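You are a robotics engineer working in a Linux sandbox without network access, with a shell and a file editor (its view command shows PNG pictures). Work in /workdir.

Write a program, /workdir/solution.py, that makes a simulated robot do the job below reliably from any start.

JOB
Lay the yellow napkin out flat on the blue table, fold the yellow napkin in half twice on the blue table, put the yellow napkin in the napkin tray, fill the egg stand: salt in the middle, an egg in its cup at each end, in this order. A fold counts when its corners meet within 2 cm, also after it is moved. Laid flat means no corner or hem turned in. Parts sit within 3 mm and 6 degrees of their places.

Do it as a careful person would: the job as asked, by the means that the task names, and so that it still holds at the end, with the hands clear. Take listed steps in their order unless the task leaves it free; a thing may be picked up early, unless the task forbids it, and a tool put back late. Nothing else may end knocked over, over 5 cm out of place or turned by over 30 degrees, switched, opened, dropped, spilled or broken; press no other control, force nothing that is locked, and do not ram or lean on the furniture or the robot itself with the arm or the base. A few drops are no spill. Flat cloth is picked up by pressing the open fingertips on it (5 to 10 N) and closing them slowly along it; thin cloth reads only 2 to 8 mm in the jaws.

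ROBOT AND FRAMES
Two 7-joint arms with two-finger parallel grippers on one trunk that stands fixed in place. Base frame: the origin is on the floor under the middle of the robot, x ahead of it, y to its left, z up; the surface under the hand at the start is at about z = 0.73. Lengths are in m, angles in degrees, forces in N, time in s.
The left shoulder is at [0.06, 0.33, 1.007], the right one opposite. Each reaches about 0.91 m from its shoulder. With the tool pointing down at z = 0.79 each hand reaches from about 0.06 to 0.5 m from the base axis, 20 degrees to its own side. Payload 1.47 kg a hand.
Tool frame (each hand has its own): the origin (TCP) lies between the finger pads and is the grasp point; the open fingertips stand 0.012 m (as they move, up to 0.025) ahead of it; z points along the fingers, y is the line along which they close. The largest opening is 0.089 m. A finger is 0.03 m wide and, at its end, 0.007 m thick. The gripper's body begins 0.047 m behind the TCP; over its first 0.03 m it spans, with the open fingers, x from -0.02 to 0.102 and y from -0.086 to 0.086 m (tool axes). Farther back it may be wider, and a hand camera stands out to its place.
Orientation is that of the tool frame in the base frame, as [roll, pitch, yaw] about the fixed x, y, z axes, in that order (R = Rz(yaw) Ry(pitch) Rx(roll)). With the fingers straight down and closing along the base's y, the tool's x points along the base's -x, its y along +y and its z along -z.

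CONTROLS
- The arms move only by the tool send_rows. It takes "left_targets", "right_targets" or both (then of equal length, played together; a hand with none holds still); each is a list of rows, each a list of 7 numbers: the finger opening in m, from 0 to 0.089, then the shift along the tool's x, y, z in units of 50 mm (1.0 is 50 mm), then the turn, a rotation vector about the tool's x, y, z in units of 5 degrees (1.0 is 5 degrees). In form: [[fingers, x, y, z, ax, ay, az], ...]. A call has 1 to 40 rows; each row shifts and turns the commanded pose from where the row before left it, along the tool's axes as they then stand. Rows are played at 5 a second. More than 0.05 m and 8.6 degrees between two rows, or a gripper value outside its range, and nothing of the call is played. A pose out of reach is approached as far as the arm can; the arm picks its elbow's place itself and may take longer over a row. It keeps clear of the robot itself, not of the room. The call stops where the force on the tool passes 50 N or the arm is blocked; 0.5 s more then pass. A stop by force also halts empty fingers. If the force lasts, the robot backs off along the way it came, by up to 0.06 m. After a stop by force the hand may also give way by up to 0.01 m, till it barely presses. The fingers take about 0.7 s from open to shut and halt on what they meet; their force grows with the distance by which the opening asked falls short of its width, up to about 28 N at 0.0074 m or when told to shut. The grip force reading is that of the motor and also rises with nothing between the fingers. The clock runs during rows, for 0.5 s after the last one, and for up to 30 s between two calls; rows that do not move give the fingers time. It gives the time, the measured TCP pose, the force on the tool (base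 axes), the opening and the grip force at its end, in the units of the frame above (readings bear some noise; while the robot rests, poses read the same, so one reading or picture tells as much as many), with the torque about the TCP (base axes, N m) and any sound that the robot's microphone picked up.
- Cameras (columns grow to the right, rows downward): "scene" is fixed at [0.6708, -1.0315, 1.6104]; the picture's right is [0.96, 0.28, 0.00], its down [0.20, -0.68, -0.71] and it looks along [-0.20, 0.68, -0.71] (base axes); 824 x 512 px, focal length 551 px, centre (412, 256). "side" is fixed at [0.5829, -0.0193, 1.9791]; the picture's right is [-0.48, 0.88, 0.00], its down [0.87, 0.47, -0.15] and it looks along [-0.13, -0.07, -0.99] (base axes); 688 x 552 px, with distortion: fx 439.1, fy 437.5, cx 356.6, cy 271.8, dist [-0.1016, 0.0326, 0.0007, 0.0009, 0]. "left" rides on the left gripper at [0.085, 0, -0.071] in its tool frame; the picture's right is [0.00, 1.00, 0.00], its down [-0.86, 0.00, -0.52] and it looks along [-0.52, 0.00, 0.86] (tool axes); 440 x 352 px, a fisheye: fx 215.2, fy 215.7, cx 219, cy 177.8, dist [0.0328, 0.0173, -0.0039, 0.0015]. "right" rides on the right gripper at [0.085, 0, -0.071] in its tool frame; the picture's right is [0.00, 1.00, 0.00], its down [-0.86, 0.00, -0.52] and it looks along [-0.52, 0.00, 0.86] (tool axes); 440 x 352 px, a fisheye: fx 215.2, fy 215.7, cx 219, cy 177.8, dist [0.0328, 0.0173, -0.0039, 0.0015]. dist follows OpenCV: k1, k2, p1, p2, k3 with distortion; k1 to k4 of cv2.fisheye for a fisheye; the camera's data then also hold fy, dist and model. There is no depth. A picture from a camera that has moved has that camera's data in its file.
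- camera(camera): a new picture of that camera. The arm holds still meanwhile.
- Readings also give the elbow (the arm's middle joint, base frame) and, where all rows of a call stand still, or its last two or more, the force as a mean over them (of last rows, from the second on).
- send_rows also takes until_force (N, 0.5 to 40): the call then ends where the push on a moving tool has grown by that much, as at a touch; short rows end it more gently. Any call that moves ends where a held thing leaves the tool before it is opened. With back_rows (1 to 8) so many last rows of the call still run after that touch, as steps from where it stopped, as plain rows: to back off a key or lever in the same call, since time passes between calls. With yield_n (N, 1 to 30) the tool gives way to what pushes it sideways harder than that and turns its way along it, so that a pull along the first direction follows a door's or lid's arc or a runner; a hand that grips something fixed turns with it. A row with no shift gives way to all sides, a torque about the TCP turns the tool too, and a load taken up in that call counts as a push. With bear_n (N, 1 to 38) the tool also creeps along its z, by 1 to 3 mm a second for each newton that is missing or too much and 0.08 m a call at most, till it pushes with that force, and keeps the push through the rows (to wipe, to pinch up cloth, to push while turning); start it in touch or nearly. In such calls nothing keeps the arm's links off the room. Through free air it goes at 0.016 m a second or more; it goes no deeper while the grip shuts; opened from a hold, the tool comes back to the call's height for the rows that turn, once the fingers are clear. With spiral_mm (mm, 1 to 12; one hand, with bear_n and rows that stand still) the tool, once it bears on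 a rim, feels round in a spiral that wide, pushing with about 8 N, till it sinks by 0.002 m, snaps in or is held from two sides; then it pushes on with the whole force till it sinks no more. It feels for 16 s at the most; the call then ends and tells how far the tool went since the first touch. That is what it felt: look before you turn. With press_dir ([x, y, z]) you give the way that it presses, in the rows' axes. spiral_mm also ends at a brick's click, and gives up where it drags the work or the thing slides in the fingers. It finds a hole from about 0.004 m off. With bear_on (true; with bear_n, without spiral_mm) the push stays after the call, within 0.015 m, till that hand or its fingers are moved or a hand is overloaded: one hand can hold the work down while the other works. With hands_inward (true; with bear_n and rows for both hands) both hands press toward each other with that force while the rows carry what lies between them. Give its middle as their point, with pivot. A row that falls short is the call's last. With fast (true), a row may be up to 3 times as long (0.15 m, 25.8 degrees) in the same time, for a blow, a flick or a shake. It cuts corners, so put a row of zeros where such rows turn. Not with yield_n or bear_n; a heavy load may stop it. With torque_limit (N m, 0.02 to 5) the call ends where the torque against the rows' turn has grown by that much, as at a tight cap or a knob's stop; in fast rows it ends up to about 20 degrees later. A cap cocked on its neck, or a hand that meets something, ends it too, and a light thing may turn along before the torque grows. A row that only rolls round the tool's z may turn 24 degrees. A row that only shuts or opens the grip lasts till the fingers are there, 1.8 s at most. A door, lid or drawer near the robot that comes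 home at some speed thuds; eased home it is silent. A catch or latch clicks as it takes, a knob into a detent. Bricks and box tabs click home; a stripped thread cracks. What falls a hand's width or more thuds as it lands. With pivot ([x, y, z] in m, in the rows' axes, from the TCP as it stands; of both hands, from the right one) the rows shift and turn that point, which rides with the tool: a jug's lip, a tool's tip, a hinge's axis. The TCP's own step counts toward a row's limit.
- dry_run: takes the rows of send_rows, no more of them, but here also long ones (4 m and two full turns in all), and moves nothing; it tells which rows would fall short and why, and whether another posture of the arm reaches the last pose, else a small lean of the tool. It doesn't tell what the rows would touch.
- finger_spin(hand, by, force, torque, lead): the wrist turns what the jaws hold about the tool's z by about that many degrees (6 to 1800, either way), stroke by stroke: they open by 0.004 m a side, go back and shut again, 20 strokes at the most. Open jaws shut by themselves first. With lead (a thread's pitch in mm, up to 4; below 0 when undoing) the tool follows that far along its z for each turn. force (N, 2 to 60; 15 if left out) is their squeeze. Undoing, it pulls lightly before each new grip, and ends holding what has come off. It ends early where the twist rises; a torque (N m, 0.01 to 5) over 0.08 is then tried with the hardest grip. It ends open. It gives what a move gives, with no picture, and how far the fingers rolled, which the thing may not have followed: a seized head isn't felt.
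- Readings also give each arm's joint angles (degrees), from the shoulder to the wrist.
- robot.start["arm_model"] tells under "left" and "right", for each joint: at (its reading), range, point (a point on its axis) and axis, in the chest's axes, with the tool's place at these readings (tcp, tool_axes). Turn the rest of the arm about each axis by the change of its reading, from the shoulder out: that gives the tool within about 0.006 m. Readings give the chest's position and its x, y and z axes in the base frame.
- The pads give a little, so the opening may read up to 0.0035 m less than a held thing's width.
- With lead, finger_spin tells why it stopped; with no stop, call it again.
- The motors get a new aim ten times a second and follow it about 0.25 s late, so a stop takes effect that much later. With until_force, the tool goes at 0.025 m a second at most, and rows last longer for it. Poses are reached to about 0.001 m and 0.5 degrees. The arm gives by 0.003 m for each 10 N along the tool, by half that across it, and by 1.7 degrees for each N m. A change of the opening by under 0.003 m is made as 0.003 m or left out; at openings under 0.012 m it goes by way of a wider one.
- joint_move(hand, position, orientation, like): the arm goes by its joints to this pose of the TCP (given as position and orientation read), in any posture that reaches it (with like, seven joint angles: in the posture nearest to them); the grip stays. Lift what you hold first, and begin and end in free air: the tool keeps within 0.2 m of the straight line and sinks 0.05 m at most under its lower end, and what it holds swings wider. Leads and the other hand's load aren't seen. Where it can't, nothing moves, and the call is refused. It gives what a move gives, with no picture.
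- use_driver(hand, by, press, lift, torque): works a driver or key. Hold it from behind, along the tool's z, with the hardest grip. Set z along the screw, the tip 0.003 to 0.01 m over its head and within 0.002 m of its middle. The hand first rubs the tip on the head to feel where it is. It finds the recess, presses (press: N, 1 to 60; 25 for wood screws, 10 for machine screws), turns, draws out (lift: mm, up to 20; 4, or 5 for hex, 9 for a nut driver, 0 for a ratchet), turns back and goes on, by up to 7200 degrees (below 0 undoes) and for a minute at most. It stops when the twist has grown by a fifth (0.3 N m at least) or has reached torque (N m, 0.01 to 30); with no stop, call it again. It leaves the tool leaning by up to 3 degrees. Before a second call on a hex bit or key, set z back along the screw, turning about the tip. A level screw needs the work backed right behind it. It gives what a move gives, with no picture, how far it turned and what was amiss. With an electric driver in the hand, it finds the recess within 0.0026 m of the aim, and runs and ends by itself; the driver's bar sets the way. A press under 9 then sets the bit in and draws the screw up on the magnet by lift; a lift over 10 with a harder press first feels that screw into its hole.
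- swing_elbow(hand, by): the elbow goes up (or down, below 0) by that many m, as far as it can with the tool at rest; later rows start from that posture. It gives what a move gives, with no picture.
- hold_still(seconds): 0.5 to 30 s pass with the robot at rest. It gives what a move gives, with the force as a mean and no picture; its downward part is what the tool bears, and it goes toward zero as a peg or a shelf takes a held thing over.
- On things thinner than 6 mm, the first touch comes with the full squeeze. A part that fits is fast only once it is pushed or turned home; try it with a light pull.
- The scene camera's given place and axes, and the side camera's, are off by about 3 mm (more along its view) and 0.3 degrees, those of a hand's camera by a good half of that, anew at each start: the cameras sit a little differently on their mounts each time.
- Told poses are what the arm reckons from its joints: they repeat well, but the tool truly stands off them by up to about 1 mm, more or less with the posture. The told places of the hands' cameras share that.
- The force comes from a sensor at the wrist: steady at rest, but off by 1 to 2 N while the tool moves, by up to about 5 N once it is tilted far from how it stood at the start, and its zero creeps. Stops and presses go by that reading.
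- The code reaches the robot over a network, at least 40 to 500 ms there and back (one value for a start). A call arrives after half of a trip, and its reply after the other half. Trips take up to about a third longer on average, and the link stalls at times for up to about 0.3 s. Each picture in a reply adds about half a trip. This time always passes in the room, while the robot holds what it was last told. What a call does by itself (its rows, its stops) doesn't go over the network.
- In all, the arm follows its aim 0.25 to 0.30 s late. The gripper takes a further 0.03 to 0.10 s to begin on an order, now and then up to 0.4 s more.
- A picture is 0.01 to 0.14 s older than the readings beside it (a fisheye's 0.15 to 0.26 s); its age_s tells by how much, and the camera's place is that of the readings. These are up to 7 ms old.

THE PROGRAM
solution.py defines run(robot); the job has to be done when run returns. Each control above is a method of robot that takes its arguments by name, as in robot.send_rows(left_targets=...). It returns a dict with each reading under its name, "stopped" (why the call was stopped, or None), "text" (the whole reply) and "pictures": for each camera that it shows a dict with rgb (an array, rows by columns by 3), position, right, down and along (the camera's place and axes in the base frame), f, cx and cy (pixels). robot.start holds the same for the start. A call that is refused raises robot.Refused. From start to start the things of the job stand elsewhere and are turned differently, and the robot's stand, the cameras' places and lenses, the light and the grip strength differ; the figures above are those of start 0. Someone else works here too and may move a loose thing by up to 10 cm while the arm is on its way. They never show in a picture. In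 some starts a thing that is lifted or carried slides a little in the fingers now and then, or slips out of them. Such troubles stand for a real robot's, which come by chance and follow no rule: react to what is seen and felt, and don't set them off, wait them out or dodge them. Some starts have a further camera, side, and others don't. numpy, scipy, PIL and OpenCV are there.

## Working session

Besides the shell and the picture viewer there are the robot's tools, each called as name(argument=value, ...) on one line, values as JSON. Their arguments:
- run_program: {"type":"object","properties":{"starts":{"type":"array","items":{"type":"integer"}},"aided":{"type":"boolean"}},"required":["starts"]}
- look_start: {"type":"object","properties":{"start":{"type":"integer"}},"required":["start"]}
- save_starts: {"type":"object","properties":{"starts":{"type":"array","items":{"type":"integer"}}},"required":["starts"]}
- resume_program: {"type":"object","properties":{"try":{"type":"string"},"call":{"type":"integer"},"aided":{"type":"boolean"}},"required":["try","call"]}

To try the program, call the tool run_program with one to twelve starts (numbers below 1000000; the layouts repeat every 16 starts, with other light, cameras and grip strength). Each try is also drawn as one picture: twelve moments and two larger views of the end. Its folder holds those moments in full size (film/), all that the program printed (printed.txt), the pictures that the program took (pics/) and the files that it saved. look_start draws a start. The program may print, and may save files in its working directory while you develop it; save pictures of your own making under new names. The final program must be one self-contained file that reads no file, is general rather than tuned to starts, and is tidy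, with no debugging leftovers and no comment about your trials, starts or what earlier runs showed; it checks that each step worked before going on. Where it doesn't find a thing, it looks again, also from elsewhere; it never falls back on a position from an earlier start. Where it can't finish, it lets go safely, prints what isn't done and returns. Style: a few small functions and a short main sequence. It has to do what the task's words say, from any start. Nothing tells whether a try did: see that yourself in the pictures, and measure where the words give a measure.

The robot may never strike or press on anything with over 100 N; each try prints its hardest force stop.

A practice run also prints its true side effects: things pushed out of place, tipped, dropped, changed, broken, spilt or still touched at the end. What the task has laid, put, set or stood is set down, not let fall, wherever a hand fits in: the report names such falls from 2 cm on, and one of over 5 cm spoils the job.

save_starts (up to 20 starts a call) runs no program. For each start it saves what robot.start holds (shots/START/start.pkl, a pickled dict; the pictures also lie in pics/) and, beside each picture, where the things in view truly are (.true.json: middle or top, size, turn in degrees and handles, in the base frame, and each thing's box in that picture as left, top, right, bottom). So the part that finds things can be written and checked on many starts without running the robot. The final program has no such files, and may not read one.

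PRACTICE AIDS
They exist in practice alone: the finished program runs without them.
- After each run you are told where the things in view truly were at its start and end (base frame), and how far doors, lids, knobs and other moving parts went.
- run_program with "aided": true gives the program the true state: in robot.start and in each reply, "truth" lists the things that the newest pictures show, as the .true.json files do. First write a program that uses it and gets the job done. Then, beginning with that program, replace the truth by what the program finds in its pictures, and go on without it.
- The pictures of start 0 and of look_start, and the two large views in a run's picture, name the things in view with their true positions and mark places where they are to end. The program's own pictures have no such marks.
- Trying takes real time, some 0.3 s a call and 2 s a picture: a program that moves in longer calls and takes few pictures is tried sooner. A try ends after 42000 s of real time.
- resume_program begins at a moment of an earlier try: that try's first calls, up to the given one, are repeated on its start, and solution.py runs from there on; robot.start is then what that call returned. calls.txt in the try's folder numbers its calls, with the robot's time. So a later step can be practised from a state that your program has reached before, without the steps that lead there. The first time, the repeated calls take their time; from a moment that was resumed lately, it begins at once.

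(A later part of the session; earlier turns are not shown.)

```bash
cd /workdir; cat src/y_debug.py src/z_main.py; cat exp/e56.py
```

```text
# ---- debugging
ARMS = []
NOTES = [0]
RNG = []
LAST = []
LAST_TEXT = []


def log(*items):
    def short(v):
        if isinstance(v, (float, np.floating)):
            return f'{v:.3f}'
        if isinstance(v, np.ndarray):
            return str(np.round(v, 4).tolist())
        if isinstance(v, dict) and 'own_corners' in v:
            return f"own={v['own_corners']} top={v['top_z']} open={v['lies_open']}"
        return v.split('; the commanded')[0][:200] if isinstance(v, str) else str(v)
    with open('log.txt', 'a') as f:
        f.write(f"{ARMS[0].state['time']:6.1f} " + ' '.join(short(v) for v in items) + '\n')


def napkin(arms, fresh=False):
    if fresh:
        arms.state.update(arms.robot.camera(camera='scene'))
    t = arms.state.get('truth') or []
    found = [o for o in (t['things'] if isinstance(t, dict) else t) if o['name'] == 'yellow napkin']
    return found[0] if found else None


SCENES = [(.67, -1.03), (.76, -1.04), (.48, .76), (.62, .54), (.76, .59), (.15, -.87), (.75, -.92), (.71, .47), (.5, 1.14), (.01, .42), (.7, .74), (.63, 1.24), (.72, -.97), (.72, -.93), (.61, .96), (.76, .96)]


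def layout():
    return int(np.linalg.norm(np.array(SCENES) - ARMS[0].robot.start['pictures']['scene']['position'][:2], axis=1).argmin())


def inspect(arms, o):
    if not 0.2 < o.spread < 0.35:
        return
    corner = o.facing(-heading(0))[0]
    p = at(corner + 0.085 * heading(180), 0.81)
    arms.travel({'left': (at(p, 0.95), down(180), OPEN), 'right': aside('right', o.middle)}, {'left': (p, down(180), OPEN)})
    NOTES[0] += 1
    pic = arms.picture('left')
    view = Overhead(pic, corner + (0.02, -0.02), 0.06, TABLE + 0.005, 0.00025)
    im = np.ascontiguousarray(cv2.remap(pic['rgb'], view.uv, None, cv2.INTER_CUBIC)[::-1, ::-1, ::-1])
    c = truth(arms, 'close')
    for q in c:
        q = (view.lens + (q - view.lens) * (view.z - view.lens[2]) / (q[2] - view.lens[2]))[:2]
        cv2.circle(im, tuple(int(round(x)) for x in (np.array(im.shape[1::-1]) - 1 - (q - view.origin)[::-1] / view.cell)), 3, (0, 255, 0), -1)
    cv2.putText(im, str(round(1000 * spatial.distance.pdist(c).max())), (5, 470), 0, 1, (0, 0, 0), 2)
    cv2.imwrite(f'close_{NOTES[0]:02d}.png', im)
    arms.travel({'left': (at(p, 0.95),)}, {'left': aside('left', o.middle)})


def truth(arms, tag):
    n = napkin(arms, True)
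    if n:
        c = np.array(n['own_corners'])
        log('TRUTH', tag, 'apart', round(1000 * spatial.distance.pdist(c).max()), n)
        return c


def in_tray(arms, yaw, seen=None):
    n = napkin(arms, True)
    t = arms.state.get('truth') or []
    t = [o for o in (t['things'] if isinstance(t, dict) else t) if o['name'] in ('tray', 'napkin tray')]
    if n and t:
        c, xy, a = np.array(n['own_corners']), np.array(t[0].get('centre', t[0].get('top')))[:2], t[0].get('turn', t[0].get('yaw', 0))
        d = yaw + 45 - (yaw - a) % 90
        q = np.c_[(c[:, :2] - xy) @ heading(d + np.array([-45, 45])) + 0.1165, c[:, 2] - 0.736]
        log('WALLS', round(1000 * spatial.distance.pdist(c).max()), np.round(q * 1000).astype(int).tolist(), 'top', n['top_z'], 'tray', xy, a, None if seen is None else (seen.xy - xy) * 1000)


def shot(arms, hand, tag):
    NOTES[0] += 1
    im = cv2.resize(arms.picture(hand)['rgb'][20:290, 70:370, ::-1], None, fx=2, fy=2, interpolation=cv2.INTER_CUBIC)
    cv2.imwrite(f'shot_{NOTES[0]:02d}_{tag}.png', im)


def mark(o, bar):
    name, im, px = LAST
    for g in bar.grips:
        cv2.arrowedLine(im, px(g.start - g.site.inward * g.opening / 2), px(g.start + g.site.inward * g.opening / 2), (0, 0, 255) if g.hand == 'right' else (255, 0, 0), 3, tipLength=.3)
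    cv2.imwrite(name, im)


def peek(arms, hands, tag):
    NOTES[0] += 1
    crops = [arms.picture(h)['rgb'][140:290, 145:295, ::-1] for h in hands]
    im = cv2.resize(np.hstack(crops + [np.zeros_like(crops[0])] * (2 - len(crops))), None, fx=2, fy=2, interpolation=cv2.INTER_CUBIC)
    cv2.putText(im, f"{arms.state['time']:.0f} {tag} {[round(arms.width(h) * 1000, 1) for h in hands]}", (5, 290), 0, .8, (0, 255, 0), 2)
    cv2.imwrite(f'peek_{NOTES[0]:02d}_{tag}.png', im)


def note(arms, o):
    pic = o.view.pic
    view = Overhead(pic, o.view.xy.mean((0, 1)), 0.26)
    im = np.ascontiguousarray(cv2.remap(pic['rgb'], view.uv, None, cv2.INTER_CUBIC)[::-1, ::-1, ::-1])
    px = lambda p: tuple(int(round(x)) for x in (np.array(im.shape[1::-1]) - 1 - (np.asarray(p[:2]) - view.origin)[::-1] / view.cell))
    for i in o.tips:
        if o.corner(i) > 0:
            cv2.putText(im, f'{o.corner(i):.1f}', px(o.rim[i]), 0, .7, (255, 255, 255), 2)
    n = napkin(arms, True)
    for p in n['own_corners'] if n else []:
        cv2.drawMarker(im, px(p), (0, 255, 0), 0, 12, 2)
    cv2.putText(im, f"t={arms.state['time']:.0f} a={o.spread:.2f}", (5, 510), 0, 1, (0, 0, 0), 2)
    NOTES[0] += 1
    cv2.imwrite(f'nap_{NOTES[0]:02d}.png', im)
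    LAST[:] = f'nap_{NOTES[0]:02d}.png', im, px
    log('view', NOTES[0], o.spread, np.round(o.sides, 3), np.round(o.blunt * 1000), n)
    log('quad', o.corners)
    log('joints', *(np.round(arms.state[h + '_joint angles']).astype(int) for h in HANDS))


def note_things(arms, view, found, merit):
    pic = [p for p in arms.state['pictures'].values()][-1]
    im = np.ascontiguousarray(cv2.remap(pic['rgb'], view.uv, None, cv2.INTER_CUBIC)[..., ::-1])
    names = {'cup': 'egg cup', 'egg': 'boiled egg', 'salt': 'salt shaker', 'holder': 'pulp egg holder', 'stand': 'egg stand', 'tray': 'tray'}
    NOTES[0] += 1
    for t in found:
        cv2.polylines(im, [np.round((view.silhouette(t.body()) - view.origin) / view.cell * 8).astype(np.int32)[:, ::-1]], True, (0, 0, 255), 1, cv2.LINE_AA, 3)
        T = arms.state.get('truth') or []
        T = [o.get('centre', o.get('top')) for o in (T['things'] if isinstance(T, dict) else T) if o['name'] == names[t.kind]]
        error = min((t.xy - c[:2] for c in T), key=np.linalg.norm) * 1000 if T else None
        log('seen', NOTES[0], t.kind, t.xy, t.foot, 'lying' if t.lying else '', round(t.yaw), merit, 'err', None if error is None else np.round(error, 1))
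    cv2.imwrite(f'thing_{NOTES[0]:02d}.png', im[::-1, ::-1])


def seated(arms):
    T = arms.state.get('truth') or []
    T = T['things'] if isinstance(T, dict) else T
    stand = [o['centre'] for o in T if o['name'] == 'egg stand']
    if not stand:
        return 'no stand in truth'
    rel = lambda o: np.round((np.array(o['centre']) - stand[0]) * 1000).astype(int).tolist()[:2]
    return ' '.join(f"{o['name'].split()[-1]}{rel(o)}z{o['foot_top_z'][0]}t{o['tilt']}".replace(' ', '') for o in T
                    if o['name'] in ('egg cup', 'boiled egg', 'salt shaker') and abs(rel(o)[0]) < 40)


NUDGED = []


def deeper(arms, table, yaw):
    import types
    in_tray(arms, yaw)
    for stage in range(2):
        goal, yaw = NUDGED
        nudge(arms, table, types.SimpleNamespace(corners=goal[None]), yaw, goal - 0.008 * 2 ** 0.5 * heading(yaw), 0, 0.006)
        in_tray(arms, yaw)
    view_napkin(arms, table, table.one('tray').xy, TABLE + 0.01)


# ---------------------------------------------------------------- the job

def withdraw(arms):
    """Sets down whatever the hands still hold, where they are, and raises them."""
    for hand in [h for h in HANDS if arms.width(h) - arms.grip[h] > HELD]:
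        arms.move({hand: (at(arms.position(hand), TABLE + TIPS + 0.01),)}, step=0.005, until_force=3)
        arms.move({hand: (None, None, arms.width(hand) + 0.015), 'rows': 4})
    arms.move({'step': 0.02, **{h: (at(arms.position(h), max(arms.position(h)[2], 0.95)),) for h in HANDS}})


def do_napkin(arms, table):
    patch = choose_patch(table)
    log('PATCH', patch.centre, patch.yaw, 'front', table.front, 'tray', table.one('tray').xy, table.one('tray').yaw)
    clear_patch(arms, table, patch)
    calibrate_right(arms, view_napkin(arms, table, patch.centre).middle)
    table.survey(arms, {'right': ['tray']})
    stow(arms, table, patch, fold_napkin(arms, table, patch))


def run(robot):
    arms = Arms(robot)
    ARMS.append(arms)  # debug
    try:
        table = Table(arms)
        calibrate(arms, table)
    except (Failed, robot.Refused) as error:
        print(f'Nothing is done: {error}')
        return
    for name, step in (('napkin', do_napkin), ('egg stand', fill_stand)):
        try:
            step(arms, table)
        except (Failed, robot.Refused) as error:
            print(f'The {name} is not done: {error}')
        except Exception:  # debug
            import traceback  # debug
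            log(*traceback.format_exc().split('\n')[-6:])
        truth(arms, 'end')
        withdraw(arms)


def posture(arms, tag):
    log('POSTURE', tag, *(np.round(arms.state[h + '_joint angles']).astype(int) for h in HANDS), *(np.round(arms.state[h + '_elbow'], 3) for h in HANDS))


def fine(arms, bar):
    above, beside, below, under, *rising, raised, shut = bar.taking()
    rows, _ = arms.rows([above, {**beside, 'step': 0.03}, below, under, *rising, raised, {**bar.pose(bar.middle + (0.008, 0), 0.045, 0)}, {**bar.pose(bar.middle + (0.024, 0), 0.13, 0), 'step': 0.04}], 0.012, 8)
    text = arms.robot.dry_run(**{h + '_targets': r[:40] for h, r in rows.items()})['text']
    if 'fall short' not in text:
        return 'ok'
    import re
    m = re.search(r'(left|right)[^\n]*?row (\d+): (?:the )?([^;]*)', text)
    return f'{m.group(1)[0]}{m.group(2)}/{len(rows["left"])}{m.group(3).split()[-1][:4]}' if m else text[:150]


def run(robot):
    arms = Arms(robot)
    ARMS.append(arms)
    try:
        table = Table(arms)
        front = round((table.front - 0.02) / 0.05) * 0.05 + 0.02
        y0 = {0: -0.197, 5: -0.036, 8: -0.043, 3: -0.189}[layout()]
        xy = np.array([front + 0.19, y0])
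        for variant in (0.0, 0.3, -0.06):
            if variant >= 0:
                arms.settle({'right': eye(xy, 0.42, -270), 'left': aside('left', (0, min(xy[1], table.left - 0.4)))})
                arms.travel(Clamps(front, y0 + np.array([0.08, -0.08]), (48, 55)).taking()[0])
            for h in HANDS:
                if variant or h == 'left':
                    arms.state.update(robot.swing_elbow(hand=h, by=variant if h == 'right' else 0.3))
            posture(arms, variant)
            for dy in (-0.03, 0, 0.03):
                out = []
                for pitch in (42, 48, 55, 62, 70):
                    res = []
                    for back in (0, 0.008, 0.016):
                        res.append(fine(arms, Clamps(front - back, y0 + dy + np.array([0.08, -0.08]), (48, pitch))))
                        if res[-1] != 'ok':
                            break
                    out.append(f'{pitch}:' + ','.join(res))
                log('dy', dy, *out)
    except Exception:
        import traceback
        log(*traceback.format_exc().split('\n')[-6:])
```

```bash
cd /workdir; cat src/e_place.py
```

```text
# ---------------------------------------------------------------- the table and what stands on it

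SMALL = ['stand', 'holder', 'egg', 'egg', 'cup', 'cup', 'salt']
CLEAR = 0.865                                             # TCP height that passes over everything


def eye(xy, height, yaw):
    """The pose from which a hand's camera sees a place clear of its own fingers."""
    return at(xy + heading(yaw) * (0.085 - 0.27 * height), TABLE + height - 0.071), down(yaw), OPEN


class Table:
    """The table's front and left edges, and the rigid things on it."""

    def __init__(self, arms):
        arms.settle({h: (np.array([0.33, 0.27 * SIDE[h], 1.08]), down(0), OPEN) for h in HANDS})
        self.front, self.left = table_edges(arms.picture('left'))
        self.things = []
        self.survey(arms, {'left': SMALL, 'right': ['tray']})

    def spot(self, from_front, from_left):
        return np.array([self.front + from_front, self.left - from_left])

    def all(self, kind):
        return [t for t in self.things if t.kind == kind]

    def one(self, kind):
        return self.all(kind)[0]

    def on_top(self, xy):
        return (xy[..., 0] > self.front - 0.005) & (xy[..., 0] < self.front + 0.55) & (np.abs(self.left - 0.51 - xy[..., 1]) < 0.5)

    def survey(self, arms, wanted):
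        """Finds the kinds wanted of each hand's camera, from further places if need be."""
        middles = {'left': self.spot(0.18, 0.23), 'right': self.spot(0.23, 0.76)}
        for shift, yaw in (((0, 0), 0), ((0.02, 0), 90), ((-0.04, 0.08), 45), ((0.04, 0.14), 135)):
            arms.travel({h: eye(middles[h] + np.multiply(shift, (1, -SIDE[h])), 0.4, yaw * SIDE[h]) for h in wanted})
            for hand, kinds in wanted.items():
                view = Overhead(arms.picture(hand), middles[hand], 0.34)
                self.things = [t for t in self.things if t.kind not in kinds]
                self.things += find(view, kinds, self.on_top(view.xy), self.things)
            wanted = {h: kinds for h, kinds in wanted.items() if any(len(self.all(k)) < kinds.count(k) for k in kinds)}
            if not wanted:
                return
        raise Failed('not everything was found on the table')

    def room(self, xy, skip=None):
        """Free table around these places."""
        return np.min([t.gap(xy) for t in self.things if t is not skip], 0)

    def leeway(self, points, skip=()):
        """How near these points in space come to the things, or to the cabinet at the table's left end."""
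        beside = lambda t: np.abs(t.gap(points[:, :2]) + 0.003) - 0.003 if t.kind == 'tray' else t.gap(points[:, :2])
        gaps = [np.maximum(beside(t), points[:, 2] - t.top()) for t in self.things if t not in skip]
        return np.min([*gaps, np.maximum(self.left - points[:, 1], points[:, 2] - 0.9)])

    def floor(self, xy, margin, skip=()):
        """The height of what lies under these places, or within the margin of them."""
        return np.max([np.where(t.gap(xy) < margin, t.top(), TABLE) for t in self.things if t not in skip], 0)


class Patch:
    """A square of table for the napkin, with its own axes: away from the robot, and to the left."""

    def __init__(self, centre, yaw):
        self.centre, self.yaw = np.asarray(centre), yaw
        self.away, self.left = heading(yaw), heading(yaw + 90)
        self.corners = box(centre, (CLOTH, CLOTH), yaw)

    def point(self, away, left):
        return self.centre + away * self.away + left * self.left


def choose_patch(table):
    """The best place for the open napkin between the things that have to stay."""
    centres = table.spot(0, 0) + np.mgrid[0.175:0.28:0.01, -0.58:-0.36:0.005].reshape(2, -1).T
    fixed = np.concatenate([resample(box(t.xy, BLOCKS[t.kind], t.yaw), 40) for t in table.things if t.kind in BLOCKS])
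    loose = np.array([t.xy for t in table.things if t.kind not in BLOCKS])
    choices = []
    for yaw in range(-16, 17, 4):
        outside = lambda points: np.abs((points - centres[:, None]) @ np.c_[heading(yaw), heading(yaw + 90)]).max(-1) - CLOTH / 2
        depth = box((0, 0), (CLOTH, CLOTH), yaw)[:, 0].max()
        room, edge = outside(fixed).min(1), centres[:, 0] - depth - table.front
        merit = (np.minimum(room, 0.02) + 0.2 * np.minimum(room, 0.05) + np.minimum(edge, 0.02) - 0.0002 * abs(yaw)
                 - 0.002 * (outside(loose) < 0.06).sum(1) - 0.15 * np.maximum(0, centres[:, 0] + depth - 0.68))
        choices.append((merit.max(), Patch(centres[merit.argmax()], yaw)))
    return best(choices)[1]


# ---------------------------------------------------------------- moving cups, eggs and salt

DEPTH = {'cup': 0.009, 'egg': 0.018, 'salt': 0.017}       # of a thing's waist ahead of the TCP
SQUEEZE = 0.006
RIMS = {'salt': (TABLE + 0.02, 0.0165), 'cup': (TABLE + 0.02, 0.019), 'egg': (TABLE + 0.0575, 0.025)}     # of what takes each
PROBES = np.array([(0, 0, 0), (1.6, 0, 0), (-1.6, 0, 0), (0, 1.4, 0), (0, -1.4, 0), (3.2, 0, 0), (-3.2, 0, 0)]) / 1000


def rise(arms):
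    return {'left': (at(arms.position('left'), max(CLEAR, arms.position('left')[2])),)}


def look_down(arms, xy, yaw=180):
    """A picture from the left camera, right above this place."""
    p = at(xy + 0.085 * heading(yaw), CLEAR)
    arms.travel(rise(arms), {'left': (p, reaching('left', p, yaw), 0.02)}, {})
    return arms.picture('left')


def find_rim(arms, table, kind, index, yaw=180):
    """The middle of the hole or cup in the stand that is to take this kind; looks for the stand anew if it is not there."""
    for attempt in range(3):
        stand = table.one('stand')
        hole = holes(stand)[index]
        merit, centre = fit_circle(look_down(arms, hole, yaw), hole, *RIMS[kind])
        log('rim', kind, index, merit, (centre - hole) * 1000)
        if merit > 0.68:
            stand.xy += centre - hole
            return centre
        table.survey(arms, {'left': SMALL})
    raise Failed(f'the place for the {kind} in the egg stand is not to be seen')


def calibrate(arms, table):
    """Finds how the left camera sits on its mount: its error turns with the hand, the stand does not."""
    first, second = (find_rim(arms, table, 'salt', 0, yaw) for yaw in (90, 270))
    if np.linalg.norm(second - first) < 0.014:
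        arms.lens_offset['left'] += down(90).T @ at(second - first, 0) / 2
    log('lens', arms.lens_offset['left'] * 1000)


def locate(arms, table, thing):
    """Fits a thing closely from right above it, following it if it has moved; False if it is not seen."""
    others, loose = [t for t in table.things if t is not thing], [t for t in table.things if t.kind in RADIUS]
    for attempt in range(4):
        aim, pic = thing.xy, look_down(arms, thing.xy)
        view = Overhead(pic, aim, 0.2, thing.waist()[2])
        guesses = [thing] + find(view, [thing.kind], table.on_top(view.xy) & (np.linalg.norm(view.xy - aim, axis=-1) < 0.15), others)
        merit, found = best(fit_from_above(pic, guess, table.floor(guess.xy, 0, loose)) for guess in guesses)
        note_things(arms, view, [found], merit)
        vars(thing).update(vars(found))
        if np.linalg.norm(thing.xy - aim) < 0.009:
            return merit > 0.5
    return False


def still_there(arms, thing):
    view = Overhead(arms.picture('left'), thing.xy, 0.09, thing.waist()[2])
    contrast, seen = refine(view, likeness(view, thing.kind), thing)
    log('still', contrast, (seen.xy - thing.xy) * 1000)
    return contrast > 0.15 and np.linalg.norm(seen.xy - thing.xy) < 0.008


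def grasp_pose(thing, yaw, lean=0):
    """The left hand's pose for a thing, leaning over its top by so much if it lies."""
    axes = reaching('left', thing.waist() + UP * 0.02, yaw) @ turn((0, 1, 0), -lean)
    return thing.waist() + axes @ (0.006 * (lean > 0 and thing.kind == 'egg'), 0, -DEPTH[thing.kind]), axes


def grasp_yaw(table, thing, skip=None):
    """The yaw at which the left hand has the most room at a thing."""
    beneath = [t for t in table.things if t is skip or t.gap(thing.xy) < 0]

    def merit(yaw):
        p, axes = grasp_pose(thing, yaw)
        return min(0.02, table.leeway(hand_points(p, axes, 2 * RADIUS[thing.kind] + 0.022), beneath)) - 0.05 * abs(axes[2, 1]) - 2e-5 * abs(yaw - 135)
    return max([yaw for yaw in thing.yaw % 180 + np.array([0, 180]) if yaw < 325] if thing.lying else range(30, 271, 15), key=merit)


class Hold:
    """A thing in the left hand, and the hand's pose in that thing's own axes."""

    def __init__(self, arms, thing):
        hand = arms.axes('left')
        offset = hand.T @ (arms.position('left') - thing.waist()) * (1, 0, 1)
        self.arms, self.thing, self.axes = arms, thing, thing.axes().T @ hand
        self.offset, self.body = self.axes @ offset, (thing.body() - thing.waist()) @ hand - offset

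    def pose(self, goal):
        return goal.waist() + goal.axes() @ self.offset, goal.axes() @ self.axes

    def firm(self):
        return abs(self.arms.width('left') - 2 * RADIUS[self.thing.kind]) < SQUEEZE - 0.0017


def release(arms, thing):
    """Lets a thing slide out of the fingers before they open wide and rise."""
    arms.move({'left': (None, None, arms.width('left') + 0.003), 'rows': 2}, {'rows': 4},
              {'left': (None, None, 2 * RADIUS[thing.kind] + 0.015)}, {'rows': 2},
              {'left': (arms.position('left') + UP * 0.03,), 'step': 0.015}, rise(arms))


def hover(arms, thing, p, axes):
    arms.move({'left': (at(p, CLEAR), axes)},
              {'left': (at(p, max(0.82, thing.top() + 0.035)), None, 2 * RADIUS[thing.kind] + 0.022)}, {'rows': 2})


def grasp(arms, thing, p, axes):
    """Comes down round a thing and takes it; None if the fingers meet something on the way or do not hold it."""
    arms.move({'left': (p, axes)}, {'rows': 1}, step=0.005, until_force=6)
    if arms.position('left')[2] < p[2] + (0.02 if thing.lying else 0.005):
        arms.move({'left': (None, None, 2 * RADIUS[thing.kind] - SQUEEZE)})
        hold = Hold(arms, thing)
        log('picked', thing.kind, arms.width('left'), arms.state['left_grasp_force'], arms.position('left') - p)
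        if hold.firm():
            return hold
    release(arms, thing)


def pick(arms, table, thing, lean=0):
    """Looks closely and takes a thing; None if that fails."""
    for attempt in range(3):
        if not locate(arms, table, thing):
            return None
        yaw = (thing.yaw + 180) % 360 if lean and thing.lying else grasp_yaw(table, thing)
        pose = grasp_pose(thing, yaw, lean * thing.lying)
        hover(arms, thing, *pose)
        if still_there(arms, thing):
            thing.yaw = thing.yaw if thing.lying else yaw
            return grasp(arms, thing, *pose)


def carry(arms, table, hold, goal):
    """Takes what is held to just above the goal, no higher than the things on the way demand."""
    start, end = (pack('left', *pose, arms.grip['left']) for pose in ((arms.position('left'), arms.axes('left')), hold.pose(goal)))
    poses = [unpack(v) for v in np.linspace(start, end, 6 + int(np.linalg.norm((end - start)[:3]) / 0.02))]
    bodies = [np.r_[p + hold.body @ axes.T, hand_points(p, axes, opening)] for p, axes, opening in poses]
    lifts = [(table.floor(body[:, :2], 0.012, [hold.thing]) + 0.017 - body[:, 2]).max() for body in bodies]
    lifts = ndimage.maximum_filter1d(np.maximum(lifts, 0.008), 3)
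    arms.move(*({'left': (p + UP * lift, axes)} for (p, axes, _), lift in zip(poses, lifts)), step=0.025)


def lower(arms, hold, goal, shift):
    """Lowers what is held till it touches; gives how high above the goal that was."""
    p, axes = hold.pose(goal)
    p = p + axes @ shift
    arms.move({'left': (at(p, arms.position('left')[2] + 0.003 * shift.any()), axes)}, {'rows': 1})
    arms.move({'left': (p - UP * 0.012,)}, step=0.0025, until_force=3)
    log('lower', goal.kind, shift * 1000, (arms.position('left') - p) * 1000, arms.width('left'))
    return arms.position('left')[2] - p[2]


def put(arms, table, hold, goal):
    """Sets down what is held. If it does not go into its hole, after some feeling about, it is set aside instead."""
    snug = goal.foot > TABLE and goal.kind != 'egg'
    slack, high = 0.005 if snug else 0.018, np.inf
    carry(arms, table, hold, goal)
    for shift in PROBES if snug else PROBES[:1]:
        if hold.firm() and high > slack:
            high = lower(arms, hold, goal, shift)
    held = hold.firm()
    if held and goal.foot > TABLE and not -0.006 < high < slack:
        put(arms, table, hold, spare_place(table, hold.thing))
        return False
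    if held:
        vars(hold.thing).update(vars(goal))
    release(arms, goal)
    return held


def free_spot(table, merit):
    """The place on the table that the left hand reaches with the most merit."""
    grid = np.mgrid[table.front + 0.04:0.68:0.01, table.left - 0.55:table.left - 0.06:0.01].reshape(2, -1).T
    return grid[np.argmax(merit(grid) + in_reach('left', np.c_[grid, np.full(len(grid), 0.78)], down(0)))]


def spare_place(table, thing, patch=None):
    """Somewhere to leave a thing as it is: a standing egg in its holder, the rest on free table outside the patch."""
    if thing.kind == 'egg' and not thing.lying:
        hole = max(holes(table.one('holder')), key=lambda xy: min(t.gap(xy) for t in table.all('egg') if t is not thing))
        place = Thing('egg', hole, foot=SEATS['holder', 'egg'])
    else:
        def merit(xy):
            room = np.minimum(table.room(xy, thing), gap(patch.corners, xy) - 0.03 if patch else 1)
            return np.minimum(room, 0.06) - 0.01 * np.linalg.norm(xy - thing.xy, axis=1)
        place = Thing(thing.kind, free_spot(table, merit), thing.yaw, lying=thing.lying)
    if not place.lying:
        place.yaw = grasp_yaw(table, place, thing)
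    return place


def clear_patch(arms, table, patch):
    """Sets aside what stands in the napkin's way."""
    for attempt in range(10):
        thing = next((t for t in table.things if t.kind in RADIUS and t.foot == TABLE and gap(patch.corners, t.xy) < 0.06), None)
        if thing is None:
            return
        hold = pick(arms, table, thing)
        if hold:
            put(arms, table, hold, spare_place(table, thing, patch))
        table.survey(arms, {'left': SMALL})
    raise Failed('the table is not clear for the napkin')


def bench(table, thing):
    """A place with room for the hand to lean both ways over a thing that lies with its top away from the robot."""
    def merit(xy):
        room = np.min([table.room(xy + (x, y), thing) for x in np.linspace(-0.1, 0.1, 5) for y in (-0.04, 0, 0.04)], 0)
        reached = in_reach('left', np.c_[xy + (0.01, 0), np.full(len(xy), 0.77)], down(180) @ turn((0, 1, 0), -30))
        room = np.minimum(room, xy[:, 0] - table.front - 0.04)
        return np.minimum(room, 0.04) - 0.02 * np.linalg.norm(xy - thing.xy, axis=1) + reached * (xy[:, 1] < table.left - 0.11)
    return free_spot(table, merit)


def take_upright(arms, table, thing):
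    """Takes a thing so that it can be set upright. One that lies is laid on free table and taken with a leaning hand."""
    hold = pick(arms, table, thing)
    if hold and thing.lying:
        hold = put(arms, table, hold, Thing(thing.kind, bench(table, thing), lying=True)) and pick(arms, table, thing, lean=30)
        if hold and thing.kind != 'egg':
            hold = put(arms, table, hold, Thing(thing.kind, thing.xy)) and pick(arms, table, thing)
    return hold


def sits(arms, kind, rim):
    """Whether a thing of this kind shows at this place in the stand, and whether it sits squarely there."""
    pic, z = look_down(arms, rim), SEATS['stand', kind] + WIDEST[kind]
    view = Overhead(pic, rim, 0.04, z)
    merit, centre = fit_circle(pic, rim, z, RADIUS[kind])
    there = view.sample(likeness(view, kind), rim + 0.7 * RADIUS[kind] * CIRCLE).mean() > 0.35
    log('sits', kind, there, merit, (centre - rim) * 1000, seated(arms))
    return there, there and merit > 0.8 and np.linalg.norm(centre - rim) < 0.003


def lift_out(arms, table, egg):
    """Takes a leaning egg from its cup, with the fingertips above the rim, and leaves it on free table."""
    p, axes = grasp_pose(egg, egg.yaw)
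    hover(arms, egg, p, axes)
    hold = grasp(arms, egg, p + UP * 0.0075, axes)
    if not hold:
        raise Failed('an egg leans in its cup')
    put(arms, table, hold, Thing('egg', bench(table, egg), egg.yaw))


def seat(arms, table, kind, index):
    """Brings a thing of this kind to its place in the stand and looks at whether it sits there."""
    rim, stand = find_rim(arms, table, kind, index), table.one('stand')
    choose = max if index == 2 else min
    thing = choose(table.all(kind), key=lambda t: np.linalg.norm(t.xy - holes(stand)[1]))
    hold = take_upright(arms, table, thing)
    if not hold:
        return False
    put(arms, table, hold, Thing(kind, rim, stand.yaw % 180 - 90 * thing.lying, SEATS['stand', kind]))
    there, square = sits(arms, kind, rim)
    if there:
        vars(thing).update(vars(Thing(kind, rim, stand.yaw % 180 + 90, SEATS['stand', kind])))
    if there and not square and kind == 'egg':
        lift_out(arms, table, thing)
    return square


def fill_stand(arms, table):
    arms.travel({'right': aside('right', (0, table.left - 0.4))})
    table.survey(arms, {'left': SMALL})
    for kind, index in (('salt', 0), ('cup', 1), ('cup', 2), ('egg', 1), ('egg', 2)):
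        for attempt in range(5):
            done = seat(arms, table, kind, index)
            log('SEAT', kind, index, done, seated(arms))
            if done:
                break
            table.survey(arms, {'left': ['stand'] + [kind] * SMALL.count(kind)})
        else:
            raise Failed(f'the {kind} is not in its place in the egg stand')
```

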